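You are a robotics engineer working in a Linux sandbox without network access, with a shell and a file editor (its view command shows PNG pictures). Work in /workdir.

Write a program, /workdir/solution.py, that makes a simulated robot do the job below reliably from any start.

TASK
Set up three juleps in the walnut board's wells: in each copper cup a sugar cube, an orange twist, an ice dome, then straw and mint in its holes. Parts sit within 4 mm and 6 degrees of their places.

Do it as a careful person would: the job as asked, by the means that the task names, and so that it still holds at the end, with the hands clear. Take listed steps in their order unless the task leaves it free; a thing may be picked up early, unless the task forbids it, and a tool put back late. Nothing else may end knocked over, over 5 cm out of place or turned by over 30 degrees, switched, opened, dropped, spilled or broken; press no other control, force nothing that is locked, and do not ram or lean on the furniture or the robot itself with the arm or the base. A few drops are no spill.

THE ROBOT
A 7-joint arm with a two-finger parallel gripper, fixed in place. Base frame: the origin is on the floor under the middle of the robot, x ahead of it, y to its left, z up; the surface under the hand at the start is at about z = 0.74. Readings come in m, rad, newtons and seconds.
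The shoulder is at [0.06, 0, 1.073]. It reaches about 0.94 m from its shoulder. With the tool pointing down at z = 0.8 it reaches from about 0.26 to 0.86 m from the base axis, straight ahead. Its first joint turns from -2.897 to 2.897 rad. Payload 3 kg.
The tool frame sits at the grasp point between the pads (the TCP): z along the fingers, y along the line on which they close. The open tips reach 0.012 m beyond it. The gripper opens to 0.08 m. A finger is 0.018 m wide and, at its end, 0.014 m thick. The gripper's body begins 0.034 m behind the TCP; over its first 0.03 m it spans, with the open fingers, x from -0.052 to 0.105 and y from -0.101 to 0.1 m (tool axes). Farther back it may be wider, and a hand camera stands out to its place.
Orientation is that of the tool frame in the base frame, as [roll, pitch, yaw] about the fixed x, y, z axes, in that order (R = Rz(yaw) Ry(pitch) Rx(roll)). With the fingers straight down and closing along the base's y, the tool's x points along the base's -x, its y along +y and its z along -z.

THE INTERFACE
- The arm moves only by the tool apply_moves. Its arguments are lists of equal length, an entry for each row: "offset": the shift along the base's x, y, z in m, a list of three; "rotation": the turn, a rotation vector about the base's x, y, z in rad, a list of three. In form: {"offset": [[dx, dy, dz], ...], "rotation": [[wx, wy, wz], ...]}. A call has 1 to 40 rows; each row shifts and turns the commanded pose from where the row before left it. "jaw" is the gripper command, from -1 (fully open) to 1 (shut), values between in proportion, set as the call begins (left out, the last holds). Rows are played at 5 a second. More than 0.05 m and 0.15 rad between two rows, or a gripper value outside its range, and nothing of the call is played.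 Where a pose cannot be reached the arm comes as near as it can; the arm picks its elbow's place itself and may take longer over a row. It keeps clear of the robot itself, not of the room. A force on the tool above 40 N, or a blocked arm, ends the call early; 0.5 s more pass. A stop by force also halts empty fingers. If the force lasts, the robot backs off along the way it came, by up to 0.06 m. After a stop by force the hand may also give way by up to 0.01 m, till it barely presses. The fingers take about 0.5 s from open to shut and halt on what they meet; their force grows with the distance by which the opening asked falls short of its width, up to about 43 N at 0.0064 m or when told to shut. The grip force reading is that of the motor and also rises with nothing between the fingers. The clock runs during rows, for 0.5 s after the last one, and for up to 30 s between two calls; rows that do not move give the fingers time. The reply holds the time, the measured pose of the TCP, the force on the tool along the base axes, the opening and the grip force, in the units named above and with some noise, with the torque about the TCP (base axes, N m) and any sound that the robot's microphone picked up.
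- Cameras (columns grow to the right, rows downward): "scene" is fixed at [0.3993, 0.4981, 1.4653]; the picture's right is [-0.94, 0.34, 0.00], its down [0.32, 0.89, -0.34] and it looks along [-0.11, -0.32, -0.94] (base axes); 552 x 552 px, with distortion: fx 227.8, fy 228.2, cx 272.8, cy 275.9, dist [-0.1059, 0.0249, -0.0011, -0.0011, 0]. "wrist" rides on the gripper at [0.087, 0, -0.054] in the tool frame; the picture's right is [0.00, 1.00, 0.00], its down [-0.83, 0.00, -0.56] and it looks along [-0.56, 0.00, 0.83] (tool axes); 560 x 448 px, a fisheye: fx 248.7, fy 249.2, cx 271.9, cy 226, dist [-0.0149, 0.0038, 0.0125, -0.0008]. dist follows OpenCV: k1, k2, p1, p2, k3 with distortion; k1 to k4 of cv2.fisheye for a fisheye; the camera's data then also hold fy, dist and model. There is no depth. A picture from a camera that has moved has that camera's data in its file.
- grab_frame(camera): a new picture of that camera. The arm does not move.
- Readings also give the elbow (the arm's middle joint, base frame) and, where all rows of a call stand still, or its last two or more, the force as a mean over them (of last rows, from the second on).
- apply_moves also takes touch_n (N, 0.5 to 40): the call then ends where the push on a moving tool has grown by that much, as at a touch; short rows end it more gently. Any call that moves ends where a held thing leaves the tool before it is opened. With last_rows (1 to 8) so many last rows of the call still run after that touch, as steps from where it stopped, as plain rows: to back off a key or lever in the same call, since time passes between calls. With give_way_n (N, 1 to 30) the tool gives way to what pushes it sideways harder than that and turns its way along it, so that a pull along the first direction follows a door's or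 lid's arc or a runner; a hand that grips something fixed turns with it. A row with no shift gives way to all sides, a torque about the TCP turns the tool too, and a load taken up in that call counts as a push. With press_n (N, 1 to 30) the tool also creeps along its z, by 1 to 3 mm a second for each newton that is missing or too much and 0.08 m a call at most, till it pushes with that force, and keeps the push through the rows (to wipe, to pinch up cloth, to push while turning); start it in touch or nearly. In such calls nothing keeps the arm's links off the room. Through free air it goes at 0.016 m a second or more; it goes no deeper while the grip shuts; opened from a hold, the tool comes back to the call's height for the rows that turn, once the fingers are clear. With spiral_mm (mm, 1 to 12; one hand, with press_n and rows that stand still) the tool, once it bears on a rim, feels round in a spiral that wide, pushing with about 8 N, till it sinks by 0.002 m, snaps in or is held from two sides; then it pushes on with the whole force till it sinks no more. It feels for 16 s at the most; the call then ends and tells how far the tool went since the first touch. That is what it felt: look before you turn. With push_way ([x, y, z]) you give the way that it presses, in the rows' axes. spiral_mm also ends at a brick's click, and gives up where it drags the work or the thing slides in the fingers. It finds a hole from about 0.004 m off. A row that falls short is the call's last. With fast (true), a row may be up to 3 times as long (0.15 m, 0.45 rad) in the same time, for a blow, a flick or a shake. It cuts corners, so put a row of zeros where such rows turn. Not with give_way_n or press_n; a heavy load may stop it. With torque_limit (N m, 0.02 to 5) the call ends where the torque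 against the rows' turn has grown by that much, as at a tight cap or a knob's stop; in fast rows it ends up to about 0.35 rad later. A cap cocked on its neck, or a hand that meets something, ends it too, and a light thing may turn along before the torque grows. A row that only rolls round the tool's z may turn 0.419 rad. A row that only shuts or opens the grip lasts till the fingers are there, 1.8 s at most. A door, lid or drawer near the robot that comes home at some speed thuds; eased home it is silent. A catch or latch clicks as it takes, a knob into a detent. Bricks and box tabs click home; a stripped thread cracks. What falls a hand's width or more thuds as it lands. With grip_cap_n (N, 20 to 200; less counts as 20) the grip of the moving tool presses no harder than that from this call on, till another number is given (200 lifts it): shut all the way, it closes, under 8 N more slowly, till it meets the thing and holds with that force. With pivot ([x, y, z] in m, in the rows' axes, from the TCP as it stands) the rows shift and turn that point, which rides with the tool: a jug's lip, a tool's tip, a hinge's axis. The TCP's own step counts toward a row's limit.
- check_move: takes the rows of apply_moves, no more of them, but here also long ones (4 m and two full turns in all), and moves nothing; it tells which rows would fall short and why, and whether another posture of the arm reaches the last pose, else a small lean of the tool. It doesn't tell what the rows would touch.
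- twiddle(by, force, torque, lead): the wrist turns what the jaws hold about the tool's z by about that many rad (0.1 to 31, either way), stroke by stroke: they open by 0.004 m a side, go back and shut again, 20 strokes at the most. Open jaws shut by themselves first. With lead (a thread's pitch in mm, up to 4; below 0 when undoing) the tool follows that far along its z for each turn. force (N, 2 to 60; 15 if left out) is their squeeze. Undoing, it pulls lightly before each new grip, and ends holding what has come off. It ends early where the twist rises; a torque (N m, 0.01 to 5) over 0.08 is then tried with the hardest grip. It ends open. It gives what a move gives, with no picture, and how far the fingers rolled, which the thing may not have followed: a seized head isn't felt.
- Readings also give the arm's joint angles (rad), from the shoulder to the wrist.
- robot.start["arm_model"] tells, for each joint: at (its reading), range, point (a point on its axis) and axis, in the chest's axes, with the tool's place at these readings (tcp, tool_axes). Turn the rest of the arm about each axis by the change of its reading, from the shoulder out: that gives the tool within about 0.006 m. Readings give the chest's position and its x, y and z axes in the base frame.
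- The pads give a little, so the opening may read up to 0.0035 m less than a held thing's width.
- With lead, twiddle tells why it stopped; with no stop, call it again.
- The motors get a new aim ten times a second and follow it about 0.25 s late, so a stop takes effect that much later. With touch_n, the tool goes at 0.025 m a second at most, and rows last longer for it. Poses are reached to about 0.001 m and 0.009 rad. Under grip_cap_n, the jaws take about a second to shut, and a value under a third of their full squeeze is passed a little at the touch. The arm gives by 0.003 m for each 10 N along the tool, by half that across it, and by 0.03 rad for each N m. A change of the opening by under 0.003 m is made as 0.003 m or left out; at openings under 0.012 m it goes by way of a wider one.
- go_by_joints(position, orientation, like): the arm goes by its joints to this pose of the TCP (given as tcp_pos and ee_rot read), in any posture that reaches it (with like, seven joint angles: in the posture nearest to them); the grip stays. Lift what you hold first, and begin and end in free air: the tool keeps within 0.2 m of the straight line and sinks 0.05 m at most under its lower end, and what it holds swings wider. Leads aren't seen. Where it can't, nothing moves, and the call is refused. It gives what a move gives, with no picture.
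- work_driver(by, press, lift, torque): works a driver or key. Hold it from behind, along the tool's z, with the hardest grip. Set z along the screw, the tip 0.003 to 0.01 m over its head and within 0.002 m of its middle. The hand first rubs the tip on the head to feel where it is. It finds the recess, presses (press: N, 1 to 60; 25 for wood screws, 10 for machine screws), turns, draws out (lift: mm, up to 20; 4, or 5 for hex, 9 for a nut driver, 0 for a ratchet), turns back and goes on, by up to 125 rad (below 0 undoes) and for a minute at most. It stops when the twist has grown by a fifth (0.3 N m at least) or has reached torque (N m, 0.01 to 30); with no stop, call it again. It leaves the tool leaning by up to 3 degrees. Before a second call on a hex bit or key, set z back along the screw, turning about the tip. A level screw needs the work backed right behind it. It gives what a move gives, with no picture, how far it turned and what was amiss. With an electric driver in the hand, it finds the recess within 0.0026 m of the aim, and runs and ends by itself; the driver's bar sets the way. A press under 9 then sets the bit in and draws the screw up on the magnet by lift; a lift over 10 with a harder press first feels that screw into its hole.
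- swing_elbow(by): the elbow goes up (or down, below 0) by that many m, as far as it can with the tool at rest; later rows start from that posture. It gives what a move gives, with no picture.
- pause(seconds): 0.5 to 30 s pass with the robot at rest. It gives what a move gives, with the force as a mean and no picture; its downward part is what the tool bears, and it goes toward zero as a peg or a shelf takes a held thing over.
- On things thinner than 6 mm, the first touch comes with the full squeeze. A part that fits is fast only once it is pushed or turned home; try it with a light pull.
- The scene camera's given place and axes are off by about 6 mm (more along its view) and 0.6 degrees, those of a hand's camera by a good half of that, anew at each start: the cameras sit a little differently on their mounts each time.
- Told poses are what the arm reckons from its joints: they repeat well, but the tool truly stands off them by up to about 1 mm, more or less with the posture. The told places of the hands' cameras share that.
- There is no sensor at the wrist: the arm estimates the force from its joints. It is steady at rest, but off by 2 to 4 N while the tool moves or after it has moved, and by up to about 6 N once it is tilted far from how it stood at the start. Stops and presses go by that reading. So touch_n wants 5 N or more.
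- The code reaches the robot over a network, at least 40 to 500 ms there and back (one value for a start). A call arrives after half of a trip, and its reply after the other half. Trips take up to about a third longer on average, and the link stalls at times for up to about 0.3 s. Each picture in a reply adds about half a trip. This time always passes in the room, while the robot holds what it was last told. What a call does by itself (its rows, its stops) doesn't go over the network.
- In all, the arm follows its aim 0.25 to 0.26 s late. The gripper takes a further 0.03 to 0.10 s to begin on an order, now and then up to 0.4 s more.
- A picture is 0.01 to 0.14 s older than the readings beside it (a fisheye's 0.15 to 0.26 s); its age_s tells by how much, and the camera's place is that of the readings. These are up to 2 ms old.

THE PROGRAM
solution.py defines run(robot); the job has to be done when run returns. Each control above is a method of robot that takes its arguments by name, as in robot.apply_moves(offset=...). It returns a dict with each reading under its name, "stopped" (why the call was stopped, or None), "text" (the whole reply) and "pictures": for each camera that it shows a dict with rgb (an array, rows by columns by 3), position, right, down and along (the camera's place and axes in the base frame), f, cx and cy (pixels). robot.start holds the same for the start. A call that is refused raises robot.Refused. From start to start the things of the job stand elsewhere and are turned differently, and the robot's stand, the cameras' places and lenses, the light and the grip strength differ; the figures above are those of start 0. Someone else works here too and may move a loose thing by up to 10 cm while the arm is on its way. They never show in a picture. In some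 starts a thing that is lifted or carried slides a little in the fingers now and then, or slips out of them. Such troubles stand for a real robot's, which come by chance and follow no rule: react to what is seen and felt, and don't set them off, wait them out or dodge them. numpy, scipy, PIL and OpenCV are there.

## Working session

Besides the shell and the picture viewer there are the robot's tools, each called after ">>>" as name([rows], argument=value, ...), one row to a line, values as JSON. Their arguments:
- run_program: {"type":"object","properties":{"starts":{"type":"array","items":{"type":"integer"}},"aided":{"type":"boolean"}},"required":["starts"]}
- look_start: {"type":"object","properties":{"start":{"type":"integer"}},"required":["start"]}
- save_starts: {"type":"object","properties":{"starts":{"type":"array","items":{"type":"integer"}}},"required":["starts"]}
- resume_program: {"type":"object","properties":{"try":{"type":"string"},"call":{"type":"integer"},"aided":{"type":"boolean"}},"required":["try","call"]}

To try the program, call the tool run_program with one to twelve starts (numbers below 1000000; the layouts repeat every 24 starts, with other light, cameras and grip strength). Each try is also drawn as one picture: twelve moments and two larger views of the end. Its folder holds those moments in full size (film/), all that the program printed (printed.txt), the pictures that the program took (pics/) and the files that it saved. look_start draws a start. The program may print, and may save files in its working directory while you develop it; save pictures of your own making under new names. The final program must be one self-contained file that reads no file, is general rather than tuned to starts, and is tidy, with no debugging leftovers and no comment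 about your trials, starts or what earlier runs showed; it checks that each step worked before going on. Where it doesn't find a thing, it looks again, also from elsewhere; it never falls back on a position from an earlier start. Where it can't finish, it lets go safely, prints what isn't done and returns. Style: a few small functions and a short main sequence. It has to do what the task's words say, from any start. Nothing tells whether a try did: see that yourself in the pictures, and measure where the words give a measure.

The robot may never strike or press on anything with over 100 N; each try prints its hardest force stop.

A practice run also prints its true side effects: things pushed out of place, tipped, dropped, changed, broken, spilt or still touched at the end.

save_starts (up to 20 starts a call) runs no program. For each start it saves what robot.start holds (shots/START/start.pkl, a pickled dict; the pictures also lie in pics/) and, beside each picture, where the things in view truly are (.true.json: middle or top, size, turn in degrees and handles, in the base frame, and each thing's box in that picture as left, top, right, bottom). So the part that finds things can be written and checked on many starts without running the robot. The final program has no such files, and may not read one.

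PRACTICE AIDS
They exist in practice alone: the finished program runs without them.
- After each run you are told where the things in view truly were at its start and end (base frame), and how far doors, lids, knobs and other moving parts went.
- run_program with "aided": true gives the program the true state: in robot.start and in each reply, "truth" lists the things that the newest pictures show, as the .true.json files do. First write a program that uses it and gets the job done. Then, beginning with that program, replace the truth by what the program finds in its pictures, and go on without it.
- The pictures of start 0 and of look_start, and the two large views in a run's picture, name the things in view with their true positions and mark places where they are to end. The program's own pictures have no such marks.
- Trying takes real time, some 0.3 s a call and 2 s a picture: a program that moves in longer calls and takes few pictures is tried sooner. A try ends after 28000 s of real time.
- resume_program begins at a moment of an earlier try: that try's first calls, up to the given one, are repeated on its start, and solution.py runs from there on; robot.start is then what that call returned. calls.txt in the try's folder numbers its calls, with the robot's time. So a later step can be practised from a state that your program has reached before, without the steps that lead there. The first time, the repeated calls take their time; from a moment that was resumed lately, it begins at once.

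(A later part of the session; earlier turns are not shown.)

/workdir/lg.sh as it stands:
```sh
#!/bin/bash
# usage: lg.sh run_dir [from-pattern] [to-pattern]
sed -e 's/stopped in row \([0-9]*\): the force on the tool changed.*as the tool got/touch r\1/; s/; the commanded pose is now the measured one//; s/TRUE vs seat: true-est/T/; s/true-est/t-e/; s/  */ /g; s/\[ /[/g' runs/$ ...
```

>>> run_program(starts=[73,74,107,108,113,114,21,75,101,112], aided=true)

```text
start 73: the program ran to its end; ended at 346 s after 217 calls; force stops 0; side effects: none; picture: runs/054_start73/film.png
truly, at the start (base frame, m): walnut serving board middle [0.346, 0.516, 0.751], turned -45.0 degrees; copper julep cup middle [0.128, 0.607, 0.787], turned -133.0 degrees; white sugar cube middle [0.483, 0.354, 0.751], turned -38.0 degrees; orange twist middle [0.52, 0.326, 0.751], turned -44.0 degrees; crushed ice dome middle [0.327, 0.692, 0.784], turned -46.0 degrees; black paper straw middle [0.593, 0.544, 0.808], turned -45.0 degrees; mint stalk middle [0.361, 0.283, 0.749], turned -71.0 degrees; copper julep cup middle [0.327, 0.833, 0.787], turned -37.0 degrees; white sugar cube middle [0.512, 0.391, 0.751], turned -31.0 degrees; orange twist middle [0.548, 0.363, 0.751], turned -38.0 degrees; crushed ice dome middle [0.389, 0.629, 0.784], turned -46.0 degrees; black paper straw middle [0.629, 0.508, 0.808], turned -45.0 degrees; mint stalk middle [0.27, 0.414, 0.749], turned -160.0 degrees; copper julep cup middle [0.433, 0.734, 0.787], turned 125.0 degrees; white sugar cube middle [0.541, 0.428, 0.751], turned -24.0 degrees; orange twist middle [0.577, 0.4, 0.751], turned -32.0 degrees
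truly, at the end (base frame, m): walnut serving board middle [0.347, 0.516, 0.751], turned -45.0 degrees; copper julep cup middle [0.409, 0.455, 0.799], turned 138.0 degrees; white sugar cube middle [0.483, 0.354, 0.751], turned -38.0 degrees; orange twist middle [0.52, 0.326, 0.751], turned -44.0 degrees; crushed ice dome middle [0.327, 0.692, 0.784], turned -46.0 degrees; black paper straw middle [0.593, 0.544, 0.808], turned -45.0 degrees; mint stalk middle [0.361, 0.283, 0.749], turned -71.0 degrees; copper julep cup middle [0.327, 0.833, 0.787], turned -37.0 degrees; white sugar cube middle [0.512, 0.391, 0.751], turned -31.0 degrees; orange twist middle [0.548, 0.363, 0.751], turned -38.0 degrees; crushed ice dome middle [0.389, 0.629, 0.784], turned -46.0 degrees; black paper straw middle [0.629, 0.508, 0.808], turned -45.0 degrees; mint stalk middle [0.422, 0.202, 0.749], turned -68.0 degrees; copper julep cup middle [0.433, 0.734, 0.787], turned 125.0 degrees; white sugar cube middle [0.541, 0.428, 0.751], turned -24.0 degrees; orange twist middle [0.577, 0.4, 0.751], turned -32.0 degrees
CRASH

start 74: the program ran to its end; ended at 484 s after 266 calls; force stops 0; side effects: none; picture: runs/054_start74/film.png
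truly, at the start (base frame, m): walnut serving board middle [0.28, 0.477, 0.751], turned 135.0 degrees; copper julep cup middle [0.101, 0.602, 0.787], turned -74.0 degrees; white sugar cube middle [0.484, 0.402, 0.751], turned -51.0 degrees; orange twist middle [0.513, 0.366, 0.751], turned -57.0 degrees; crushed ice dome middle [0.344, 0.659, 0.784], turned -31.0 degrees; black paper straw middle [0.629, 0.576, 0.808], turned -53.0 degrees; mint stalk middle [0.58, 0.642, 0.749], turned 135.0 degrees; copper julep cup middle [0.281, 0.756, 0.787], turned -69.0 degrees; white sugar cube middle [0.52, 0.432, 0.751], turned -44.0 degrees; orange twist middle [0.549, 0.396, 0.751], turned -51.0 degrees; crushed ice dome middle [0.42, 0.614, 0.784], turned -31.0 degrees; black paper straw middle [0.659, 0.536, 0.808], turned -53.0 degrees; mint stalk middle [0.533, 0.279, 0.753], turned 124.0 degrees; copper julep cup middle [0.433, 0.812, 0.787], turned 49.0 degrees; white sugar cube middle [0.557, 0.461, 0.751], turned -37.0 degrees; orange twist middle [0.586, 0.425, 0.751], turned -45.0 degrees
truly, at the end (base frame, m): walnut serving board middle [0.28, 0.477, 0.751], turned 135.0 degrees; copper julep cup middle [0.342, 0.415, 0.799], turned -119.0 degrees; white sugar cube middle [0.484, 0.402, 0.751], turned -51.0 degrees; orange twist middle [0.513, 0.366, 0.751], turned -57.0 degrees; crushed ice dome middle [0.344, 0.659, 0.784], turned -31.0 degrees; black paper straw middle [0.629, 0.576, 0.808], turned -53.0 degrees; mint stalk middle [0.477, 0.661, 0.749], turned 87.0 degrees; copper julep cup middle [0.281, 0.756, 0.787], turned -69.0 degrees; white sugar cube middle [0.52, 0.432, 0.751], turned -44.0 degrees; orange twist middle [0.549, 0.396,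 0.751], turned -51.0 degrees; crushed ice dome middle [0.42, 0.614, 0.784], turned -31.0 degrees; black paper straw middle [0.659, 0.536, 0.808], turned -53.0 degrees; mint stalk middle [0.386, 0.253, 0.749], turned 121.0 degrees; copper julep cup middle [0.433, 0.812, 0.787], turned 49.0 degrees; white sugar cube middle [0.557, 0.461, 0.751], turned -37.0 degrees; orange twist middle [0.586, 0.425, 0.751], turned -45.0 degrees

start 107: the program ran to its end; ended at 460 s after 287 calls; force stops 0; side effects: none; picture: runs/054_start107/film.png
truly, at the start (base frame, m): walnut serving board middle [0.391, 0.549, 0.751], turned -44.0 degrees; copper julep cup middle [0.152, 0.554, 0.787], turned -23.0 degrees; white sugar cube middle [0.503, 0.392, 0.751], turned -44.0 degrees; orange twist middle [0.536, 0.36, 0.751], turned -50.0 degrees; crushed ice dome middle [0.394, 0.709, 0.784], turned -45.0 degrees; black paper straw middle [0.653, 0.576, 0.808], turned -44.0 degrees; mint stalk middle [0.597, 0.617, 0.754], turned 86.0 degrees; copper julep cup middle [0.261, 0.509, 0.787], turned 10.0 degrees; white sugar cube middle [0.536, 0.426, 0.751], turned -37.0 degrees; orange twist middle [0.569, 0.393, 0.751], turned -44.0 degrees; crushed ice dome middle [0.456, 0.647, 0.784], turned -45.0 degrees; black paper straw middle [0.69, 0.541, 0.808], turned -44.0 degrees; mint stalk middle [0.655, 0.44, 0.753], turned -135.0 degrees; copper julep cup middle [0.22, 0.706, 0.787], turned 44.0 degrees; white sugar cube middle [0.569, 0.459, 0.751], turned -30.0 degrees; orange twist middle [0.602, 0.427, 0.751], turned -38.0 degrees
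truly, at the end (base frame, m): walnut serving board middle [0.391, 0.549, 0.751], turned -44.0 degrees; copper julep cup middle [0.152, 0.554, 0.787], turned -23.0 degrees; white sugar cube middle [0.503, 0.392, 0.751], turned -44.0 degrees; orange twist middle [0.536, 0.36, 0.751], turned -50.0 degrees; crushed ice dome middle [0.394, 0.709, 0.784], turned -45.0 degrees; black paper straw middle [0.653, 0.576, 0.808], turned -44.0 degrees; mint stalk middle [0.562, 0.594, 0.753], turned -150.0 degrees; copper julep cup middle [0.261, 0.509, 0.787], turned 10.0 degrees; white sugar cube middle [0.536, 0.426, 0.751], turned -37.0 degrees; orange twist middle [0.569, 0.393, 0.751], turned -44.0 degrees; crushed ice dome middle [0.456, 0.647, 0.784], turned -45.0 degrees; black paper straw middle [0.69, 0.541, 0.808], turned -44.0 degrees; mint stalk middle [0.655, 0.44, 0.753], turned -135.0 degrees; copper julep cup middle [0.454, 0.489, 0.799], turned 1.0 degrees; white sugar cube middle [0.569, 0.459, 0.751], turned -30.0 degrees; orange twist middle [0.602, 0.427, 0.751], turned -38.0 degrees

start 108: the program ran to its end; ended at 452 s after 286 calls; force stops 0; side effects: none; picture: runs/054_start108/film.png
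truly, at the start (base frame, m): walnut serving board middle [0.369, 0.46, 0.751], turned -48.0 degrees; copper julep cup middle [0.191, 0.61, 0.787], turned -102.0 degrees; white sugar cube middle [0.509, 0.341, 0.751], turned -45.0 degrees; orange twist middle [0.541, 0.309, 0.751], turned -51.0 degrees; crushed ice dome middle [0.404, 0.636, 0.784], turned -51.0 degrees; black paper straw middle [0.657, 0.493, 0.808], turned -48.0 degrees; mint stalk middle [0.461, 0.72, 0.749], turned 40.0 degrees; copper julep cup middle [0.271, 0.686, 0.787], turned 142.0 degrees; white sugar cube middle [0.542, 0.375, 0.751], turned -38.0 degrees; orange twist middle [0.574, 0.342, 0.751], turned -45.0 degrees; crushed ice dome middle [0.46, 0.568, 0.784], turned -51.0 degrees; black paper straw middle [0.69, 0.456, 0.808], turned -48.0 degrees; mint stalk middle [0.379, 0.28, 0.749], turned -123.0 degrees; copper julep cup middle [0.346, 0.784, 0.787], turned 22.0 degrees; white sugar cube middle [0.575, 0.408, 0.751], turned -31.0 degrees; orange twist middle [0.607, 0.375, 0.751], turned -39.0 degrees
truly, at the end (base frame, m): walnut serving board middle [0.369, 0.46, 0.751], turned -48.0 degrees; copper julep cup middle [0.191, 0.61, 0.787], turned -102.0 degrees; white sugar cube middle [0.509, 0.341, 0.751], turned -45.0 degrees; orange twist middle [0.541, 0.309, 0.751], turned -51.0 degrees; crushed ice dome middle [0.404, 0.636, 0.784], turned -51.0 degrees; black paper straw middle [0.657, 0.493, 0.808], turned -48.0 degrees; mint stalk middle [0.461, 0.72, 0.749], turned 40.0 degrees; copper julep cup middle [0.427, 0.396, 0.799], turned 34.0 degrees; white sugar cube middle [0.542, 0.375, 0.751], turned -38.0 degrees; orange twist middle [0.574, 0.342, 0.751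], turned -45.0 degrees; crushed ice dome middle [0.46, 0.568, 0.784], turned -51.0 degrees; black paper straw middle [0.69, 0.456, 0.808], turned -48.0 degrees; mint stalk middle [0.489, 0.1, 0.749], turned 120.0 degrees; copper julep cup middle [0.346, 0.784, 0.787], turned 22.0 degrees; white sugar cube middle [0.575, 0.408, 0.751], turned -31.0 degrees; orange twist middle [0.607, 0.375, 0.751], turned -39.0 degrees

start 113: the program ran to its end; ended at 513 s after 294 calls; force stops 0; side effects: none; picture: runs/054_start113/film.png
truly, at the start (base frame, m): walnut serving board middle [0.56, 0.12, 0.751], turned -90.0 degrees; copper julep cup middle [0.612, 0.329, 0.787], turned -146.0 degrees; white sugar cube middle [0.484, -0.079, 0.751], turned -96.0 degrees; orange twist middle [0.479, -0.124, 0.751], turned -102.0 degrees; crushed ice dome middle [0.68, 0.223, 0.784], turned -90.0 degrees; black paper straw middle [0.776, -0.057, 0.808], turned -85.0 degrees; mint stalk middle [0.436, 0.128, 0.749], turned -136.0 degrees; copper julep cup middle [0.779, 0.131, 0.787], turned -84.0 degrees; white sugar cube middle [0.53, -0.084, 0.751], turned -89.0 degrees; orange twist middle [0.525, -0.129, 0.751], turned -96.0 degrees; crushed ice dome middle [0.68, 0.135, 0.784], turned -90.0 degrees; black paper straw middle [0.78, -0.107, 0.808], turned -85.0 degrees; mint stalk middle [0.788, 0.234, 0.749], turned 28.0 degrees; copper julep cup middle [0.717, 0.347, 0.787], turned 100.0 degrees; white sugar cube middle [0.577, -0.089, 0.751], turned -82.0 degrees; orange twist middle [0.572, -0.135, 0.751], turned -90.0 degrees
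truly, at the end (base frame, m): walnut serving board middle [0.56, 0.12, 0.751], turned -90.0 degrees; copper julep cup middle [0.612, 0.329, 0.787], turned -146.0 degrees; white sugar cube middle [0.484, -0.079, 0.751], turned -96.0 degrees; orange twist middle [0.479, -0.124, 0.751], turned -102.0 degrees; crushed ice dome middle [0.68, 0.223, 0.784], turned -90.0 degrees; black paper straw middle [0.776, -0.057, 0.808], turned -85.0 degrees; mint stalk middle [0.433, 0.128, 0.749], turned -138.0 degrees; copper julep cup middle [0.779, 0.131, 0.787], turned -84.0 degrees; white sugar cube middle [0.53, -0.084, 0.751], turned -89.0 degrees; orange twist middle [0.525, -0.129, 0.751], turned -96.0 degrees; crushed ice dome middle [0.68, 0.135, 0.784], turned -90.0 degrees; black paper straw middle [0.78, -0.107, 0.808], turned -85.0 degrees; mint stalk middle [0.749, 0.278, 0.749], turned 40.0 degrees; copper julep cup middle [0.56, 0.033, 0.799], turned 10.0 degrees; white sugar cube middle [0.577, -0.089, 0.751], turned -82.0 degrees; orange twist middle [0.572, -0.135, 0.751], turned -90.0 degrees

start 114: the program ran to its end; ended at 459 s after 280 calls; force stops 0; side effects: none; picture: runs/054_start114/film.png
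truly, at the start (base frame, m): walnut serving board middle [0.55, 0.13, 0.751], turned -93.0 degrees; copper julep cup middle [0.421, 0.214, 0.787], turned 40.0 degrees; white sugar cube middle [0.553, -0.07, 0.751], turned -82.0 degrees; orange twist middle [0.56, -0.115, 0.751], turned -88.0 degrees; crushed ice dome middle [0.68, 0.223, 0.784], turned -90.0 degrees; black paper straw middle [0.77, -0.065, 0.808], turned -84.0 degrees; mint stalk middle [0.412, 0.033, 0.749], turned 12.0 degrees; copper julep cup middle [0.628, 0.338, 0.787], turned 4.0 degrees; white sugar cube middle [0.6, -0.063, 0.751], turned -75.0 degrees; orange twist middle [0.607, -0.109, 0.751], turned -82.0 degrees; crushed ice dome middle [0.68, 0.135, 0.784], turned -90.0 degrees; black paper straw middle [0.775, -0.114, 0.808], turned -84.0 degrees; mint stalk middle [0.627, -0.16, 0.749], turned -83.0 degrees; copper julep cup middle [0.742, 0.36, 0.787], turned 143.0 degrees; white sugar cube middle [0.646, -0.056, 0.751], turned -68.0 degrees; orange twist middle [0.653, -0.102, 0.751], turned -76.0 degrees
truly, at the end (base frame, m): walnut serving board middle [0.55, 0.13, 0.751], turned -93.0 degrees; copper julep cup middle [0.421, 0.214, 0.787], turned 40.0 degrees; white sugar cube middle [0.553, -0.07, 0.751], turned -82.0 degrees; orange twist middle [0.56, -0.115, 0.751], turned -88.0 degrees; crushed ice dome middle [0.68, 0.223, 0.784], turned -90.0 degrees; black paper straw middle [0.77, -0.065, 0.808], turned -84.0 degrees; mint stalk middle [0.409, 0.033, 0.749], turned 12.0 degrees; copper julep cup middle [0.628, 0.338, 0.787], turned 4.0 degrees; white sugar cube middle [0.6, -0.063, 0.751], turned -75.0 degrees; orange twist middle [0.607, -0.109, 0.751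], turned -82.0 degrees; crushed ice dome middle [0.68, 0.135, 0.784], turned -90.0 degrees; black paper straw middle [0.775, -0.114, 0.808], turned -84.0 degrees; mint stalk middle [0.627, -0.16, 0.749], turned -83.0 degrees; copper julep cup middle [0.545, 0.043, 0.799], turned 50.0 degrees; white sugar cube middle [0.646, -0.056, 0.751], turned -68.0 degrees; orange twist middle [0.653, -0.102, 0.751], turned -76.0 degrees

start 21: the program ran to its end; ended at 397 s after 267 calls; force stops 0; side effects: none; picture: runs/054_start21/film.png
truly, at the start (base frame, m): walnut serving board middle [0.242, 0.483, 0.751], turned -136.0 degrees; copper julep cup middle [0.075, 0.714, 0.787], turned -167.0 degrees; white sugar cube middle [0.382, 0.447, 0.751], turned -38.0 degrees; orange twist middle [0.419, 0.419, 0.751], turned -44.0 degrees; crushed ice dome middle [0.296, 0.766, 0.784], turned -52.0 degrees; black paper straw middle [0.523, 0.614, 0.808], turned -45.0 degrees; mint stalk middle [0.569, 0.483, 0.749], turned 124.0 degrees; copper julep cup middle [0.144, 0.612, 0.787], turned -55.0 degrees; white sugar cube middle [0.411, 0.484, 0.751], turned -31.0 degrees; orange twist middle [0.447, 0.456, 0.751], turned -38.0 degrees; crushed ice dome middle [0.35, 0.697, 0.784], turned -52.0 degrees; black paper straw middle [0.558, 0.579, 0.808], turned -45.0 degrees; mint stalk middle [0.255, 0.667, 0.749], turned -152.0 degrees; copper julep cup middle [0.226, 0.823, 0.787], turned 46.0 degrees; white sugar cube middle [0.44, 0.521, 0.751], turned -24.0 degrees; orange twist middle [0.476, 0.493, 0.751], turned -32.0 degrees
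truly, at the end (base frame, m): walnut serving board middle [0.242, 0.482, 0.751], turned -136.0 degrees; copper julep cup middle [0.073, 0.714, 0.787], turned -167.0 degrees; white sugar cube middle [0.382, 0.447, 0.751], turned -38.0 degrees; orange twist middle [0.419, 0.419, 0.751], turned -44.0 degrees; crushed ice dome middle [0.296, 0.766, 0.784], turned -52.0 degrees; black paper straw middle [0.523, 0.614, 0.808], turned -45.0 degrees; mint stalk middle [0.569, 0.483, 0.749], turned 124.0 degrees; copper julep cup middle [0.178, 0.422, 0.799], turned 169.0 degrees; white sugar cube middle [0.411, 0.484, 0.751], turned -31.0 degrees; orange twist middle [0.447, 0.456, 0.751], turned -38.0 degrees; crushed ice dome middle [0.35, 0.697, 0.784], turned -52.0 degrees; black paper straw middle [0.558, 0.579, 0.808], turned -45.0 degrees; mint stalk middle [0.255, 0.667, 0.749], turned -152.0 degrees; copper julep cup middle [0.226, 0.823, 0.787], turned 46.0 degrees; white sugar cube middle [0.44, 0.521, 0.751], turned -24.0 degrees; orange twist middle [0.476, 0.493, 0.751], turned -32.0 degrees

start 75: the program ran to its end; ended at 439 s after 264 calls; force stops 0; side effects: none; picture: runs/054_start75/film.png
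truly, at the start (base frame, m): walnut serving board middle [0.522, 0.43, 0.751], turned -46.0 degrees; copper julep cup middle [0.37, 0.58, 0.787], turned 157.0 degrees; white sugar cube middle [0.646, 0.272, 0.751], turned -49.0 degrees; orange twist middle [0.677, 0.237, 0.751], turned -55.0 degrees; crushed ice dome middle [0.53, 0.579, 0.784], turned -43.0 degrees; black paper straw middle [0.812, 0.428, 0.808], turned -51.0 degrees; mint stalk middle [0.684, 0.58, 0.749], turned -104.0 degrees; copper julep cup middle [0.382, 0.378, 0.787], turned -136.0 degrees; white sugar cube middle [0.682, 0.303, 0.751], turned -42.0 degrees; orange twist middle [0.712, 0.268, 0.751], turned -49.0 degrees; crushed ice dome middle [0.594, 0.519, 0.784], turned -43.0 degrees; black paper straw middle [0.844, 0.389, 0.808], turned -51.0 degrees; mint stalk middle [0.487, 0.282, 0.749], turned 0.0 degrees; copper julep cup middle [0.474, 0.717, 0.787], turned -16.0 degrees; white sugar cube middle [0.717, 0.334, 0.751], turned -35.0 degrees; orange twist middle [0.748, 0.299, 0.751], turned -43.0 degrees
truly, at the end (base frame, m): walnut serving board middle [0.522, 0.43, 0.751], turned -46.0 degrees; copper julep cup middle [0.583, 0.367, 0.799], turned 6.0 degrees; white sugar cube middle [0.646, 0.272, 0.751], turned -49.0 degrees; orange twist middle [0.677, 0.237, 0.751], turned -55.0 degrees; crushed ice dome middle [0.53, 0.579, 0.784], turned -43.0 degrees; black paper straw middle [0.812, 0.428, 0.808], turned -51.0 degrees; mint stalk middle [0.696, 0.524, 0.749], turned -145.0 degrees; copper julep cup middle [0.308, 0.438, 0.787], turned -132.0 degrees; white sugar cube middle [0.682, 0.303, 0.751], turned -42.0 degrees; orange twist middle [0.712, 0.268,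 0.751], turned -49.0 degrees; crushed ice dome middle [0.594, 0.519, 0.784], turned -43.0 degrees; black paper straw middle [0.844, 0.389, 0.808], turned -51.0 degrees; mint stalk middle [0.485, 0.284, 0.749], turned 0.0 degrees; copper julep cup middle [0.474, 0.717, 0.787], turned -16.0 degrees; white sugar cube middle [0.717, 0.334, 0.751], turned -35.0 degrees; orange twist middle [0.748, 0.299, 0.751], turned -43.0 degrees

start 101: the program ran to its end; ended at 457 s after 274 calls; force stops 0; side effects: none; picture: runs/054_start101/film.png
truly, at the start (base frame, m): walnut serving board middle [0.562, 0.126, 0.751], turned -89.0 degrees; copper julep cup middle [0.521, 0.361, 0.787], turned -82.0 degrees; white sugar cube middle [0.55, -0.085, 0.751], turned -87.0 degrees; orange twist middle [0.552, -0.131, 0.751], turned -93.0 degrees; crushed ice dome middle [0.68, 0.223, 0.784], turned -90.0 degrees; black paper straw middle [0.757, -0.059, 0.808], turned -85.0 degrees; mint stalk middle [0.389, 0.132, 0.749], turned -152.0 degrees; copper julep cup middle [0.606, 0.34, 0.787], turned -85.0 degrees; white sugar cube middle [0.597, -0.082, 0.751], turned -80.0 degrees; orange twist middle [0.599, -0.128, 0.751], turned -87.0 degrees; crushed ice dome middle [0.68, 0.135, 0.784], turned -90.0 degrees; black paper straw middle [0.762, -0.109, 0.808], turned -85.0 degrees; mint stalk middle [0.754, 0.01, 0.754], turned 42.0 degrees; copper julep cup middle [0.745, 0.345, 0.787], turned -84.0 degrees; white sugar cube middle [0.643, -0.08, 0.751], turned -73.0 degrees; orange twist middle [0.646, -0.126, 0.751], turned -81.0 degrees
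truly, at the end (base frame, m): walnut serving board middle [0.562, 0.126, 0.751], turned -89.0 degrees; copper julep cup middle [0.563, 0.039, 0.799], turned 69.0 degrees; white sugar cube middle [0.55, -0.085, 0.751], turned -87.0 degrees; orange twist middle [0.552, -0.131, 0.751], turned -93.0 degrees; crushed ice dome middle [0.68, 0.223, 0.784], turned -90.0 degrees; black paper straw middle [0.757, -0.059, 0.808], turned -85.0 degrees; mint stalk middle [0.391, 0.13, 0.749], turned -152.0 degrees; copper julep cup middle [0.606, 0.34, 0.787], turned -85.0 degrees; white sugar cube middle [0.597, -0.082, 0.751], turned -80.0 degrees; orange twist middle [0.599, -0.128, 0.751], turned -87.0 degrees; crushed ice dome middle [0.68, 0.135, 0.784], turned -90.0 degrees; black paper straw middle [0.762, -0.109, 0.808], turned -85.0 degrees; mint stalk middle [0.751, 0.02, 0.749], turned 34.0 degrees; copper julep cup middle [0.745, 0.345, 0.787], turned -84.0 degrees; white sugar cube middle [0.643, -0.08, 0.751], turned -73.0 degrees; orange twist middle [0.646, -0.126, 0.751], turned -81.0 degrees

start 112: the program ran to its end; ended at 453 s after 272 calls; force stops 0; side effects: none; picture: runs/054_start112/film.png
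truly, at the start (base frame, m): walnut serving board middle [0.459, 0.295, 0.751], turned 13.0 degrees; copper julep cup middle [0.539, 0.426, 0.787], turned 93.0 degrees; white sugar cube middle [0.428, 0.16, 0.751], turned -123.0 degrees; orange twist middle [0.404, 0.121, 0.751], turned -129.0 degrees; crushed ice dome middle [0.68, 0.373, 0.784], turned -90.0 degrees; black paper straw middle [0.766, 0.111, 0.808], turned -88.0 degrees; mint stalk middle [0.397, -0.01, 0.749], turned -106.0 degrees; copper julep cup middle [0.417, 0.438, 0.787], turned 51.0 degrees; white sugar cube middle [0.468, 0.134, 0.751], turned -116.0 degrees; orange twist middle [0.443, 0.096, 0.751], turned -123.0 degrees; crushed ice dome middle [0.68, 0.285, 0.784], turned -90.0 degrees; black paper straw middle [0.768, 0.061, 0.808], turned -88.0 degrees; mint stalk middle [0.788, 0.221, 0.763], turned -3.0 degrees; copper julep cup middle [0.665, 0.492, 0.787], turned -36.0 degrees; white sugar cube middle [0.508, 0.109, 0.751], turned -109.0 degrees; orange twist middle [0.483, 0.07, 0.751], turned -117.0 degrees
truly, at the end (base frame, m): walnut serving board middle [0.459, 0.295, 0.751], turned 13.0 degrees; copper julep cup middle [0.539, 0.426, 0.787], turned 93.0 degrees; white sugar cube middle [0.428, 0.16, 0.751], turned -123.0 degrees; orange twist middle [0.404, 0.121, 0.751], turned -129.0 degrees; crushed ice dome middle [0.68, 0.373, 0.784], turned -90.0 degrees; black paper straw middle [0.766, 0.111, 0.808], turned -88.0 degrees; mint stalk middle [0.397, -0.111, 0.749], turned 180.0 degrees; copper julep cup middle [0.374, 0.276, 0.799], turned -116.0 degrees; white sugar cube middle [0.468, 0.134, 0.751], turned -116.0 degrees; orange twist middle [0.443,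 0.096, 0.751], turned -123.0 degrees; crushed ice dome middle [0.68, 0.285, 0.784], turned -90.0 degrees; black paper straw middle [0.768, 0.061, 0.808], turned -88.0 degrees; mint stalk middle [0.761, 0.25, 0.762], turned -5.0 degrees; copper julep cup middle [0.665, 0.492, 0.787], turned -36.0 degrees; white sugar cube middle [0.508, 0.109, 0.751], turned -109.0 degrees; orange twist middle [0.483, 0.07, 0.751], turned -117.0 degrees
```

```bash
cd /workdir && ./lg.sh 054_start73 | tail -40; ls src exp; wc -l src/*
```

```text
File  line 2019, in lay_out
fetch(counter,  grasp)
~~~~~^^^^^^^^^^^^^^^^^^^^^^^ 
File  line 2516, in g
try:  = f(*a, **k)
~^^^^^^^^^ 
File  line 1948, in fetch
lift(hand) 
~~~~^^^^^^ 
File  line 1935, in lift
hand.go(hand.aim.shifted(0.008  UP), hand.aim.shifted(rise * UP), stride=0.015)
~~~~~~~^^^^^^^^^^^^^^^^^^^^^^^^^^^^^^^^^^^^^^^^^^^^^^^^^^^^^^^^^^^^^^^^^^^^^^^^^ 
File  line 1570, in go
self.check_load() 
~~~~~~~~~~~~~~~^^ 
File  line 1566, in check_load
raise  {self.load.kind.name} slipped from the fingers")
<run_path>.Trouble:  mint stalk slipped from the fingers
 
During  of the above exception, another exception occurred:
 
Traceback  recent call last):
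File  line 2558, in run
try: 
~~~~^^^^^^^^^^^^ 
File  line 2602, in _run
print(t);  MINT, 2)
~~~~~~~^^^^^^^^^^^^^^^^^^ 
File  line 2516, in g
try:  = f(*a, **k)
~^^^^^^^^^ 
File  line 2415, in recover
if  is kind and apart(spot, counter.seat(kind, well).p) < 0.03:
~~~~~~~~~~~~^^^^^^^^^^^^ 
File  line 1777, in seat
if  is DOME:
^^^^^^^^^ 
AttributeError:  object has no attribute 'kind'
 
217  END real 393
exp:
c1.py
common.py
d1.py
d2.py
e1.py
e2.py
e3.py
e4.py
e5.py
e6.py
e7.py
h.py
l1.py
l2.py
l3.py
log.py
m1.py
m2.py
m3.py
m4.py
m5.py
m6.py
p1.py
r1.py
s1.py
s2.py
s3.py
s4.py
s5.py
spiral.py
sv.py
x.py

src:
a_geom.py
b_arm.py
c_pic.py
d_cal.py
e_find.py
f_peek.py
f_stick.py
g_room.py
h_plan.py
h_push.py
i_hand.py
j_count.py
k_job.py
   181 src/a_geom.py
   161 src/b_arm.py
   148 src/c_pic.py
   101 src/d_cal.py
   218 src/e_find.py
    79 src/f_peek.py
   202 src/f_stick.py
   155 src/g_room.py
   173 src/h_plan.py
   112 src/h_push.py
   212 src/i_hand.py
   141 src/j_count.py
   592 src/k_job.py
  2475 total
```

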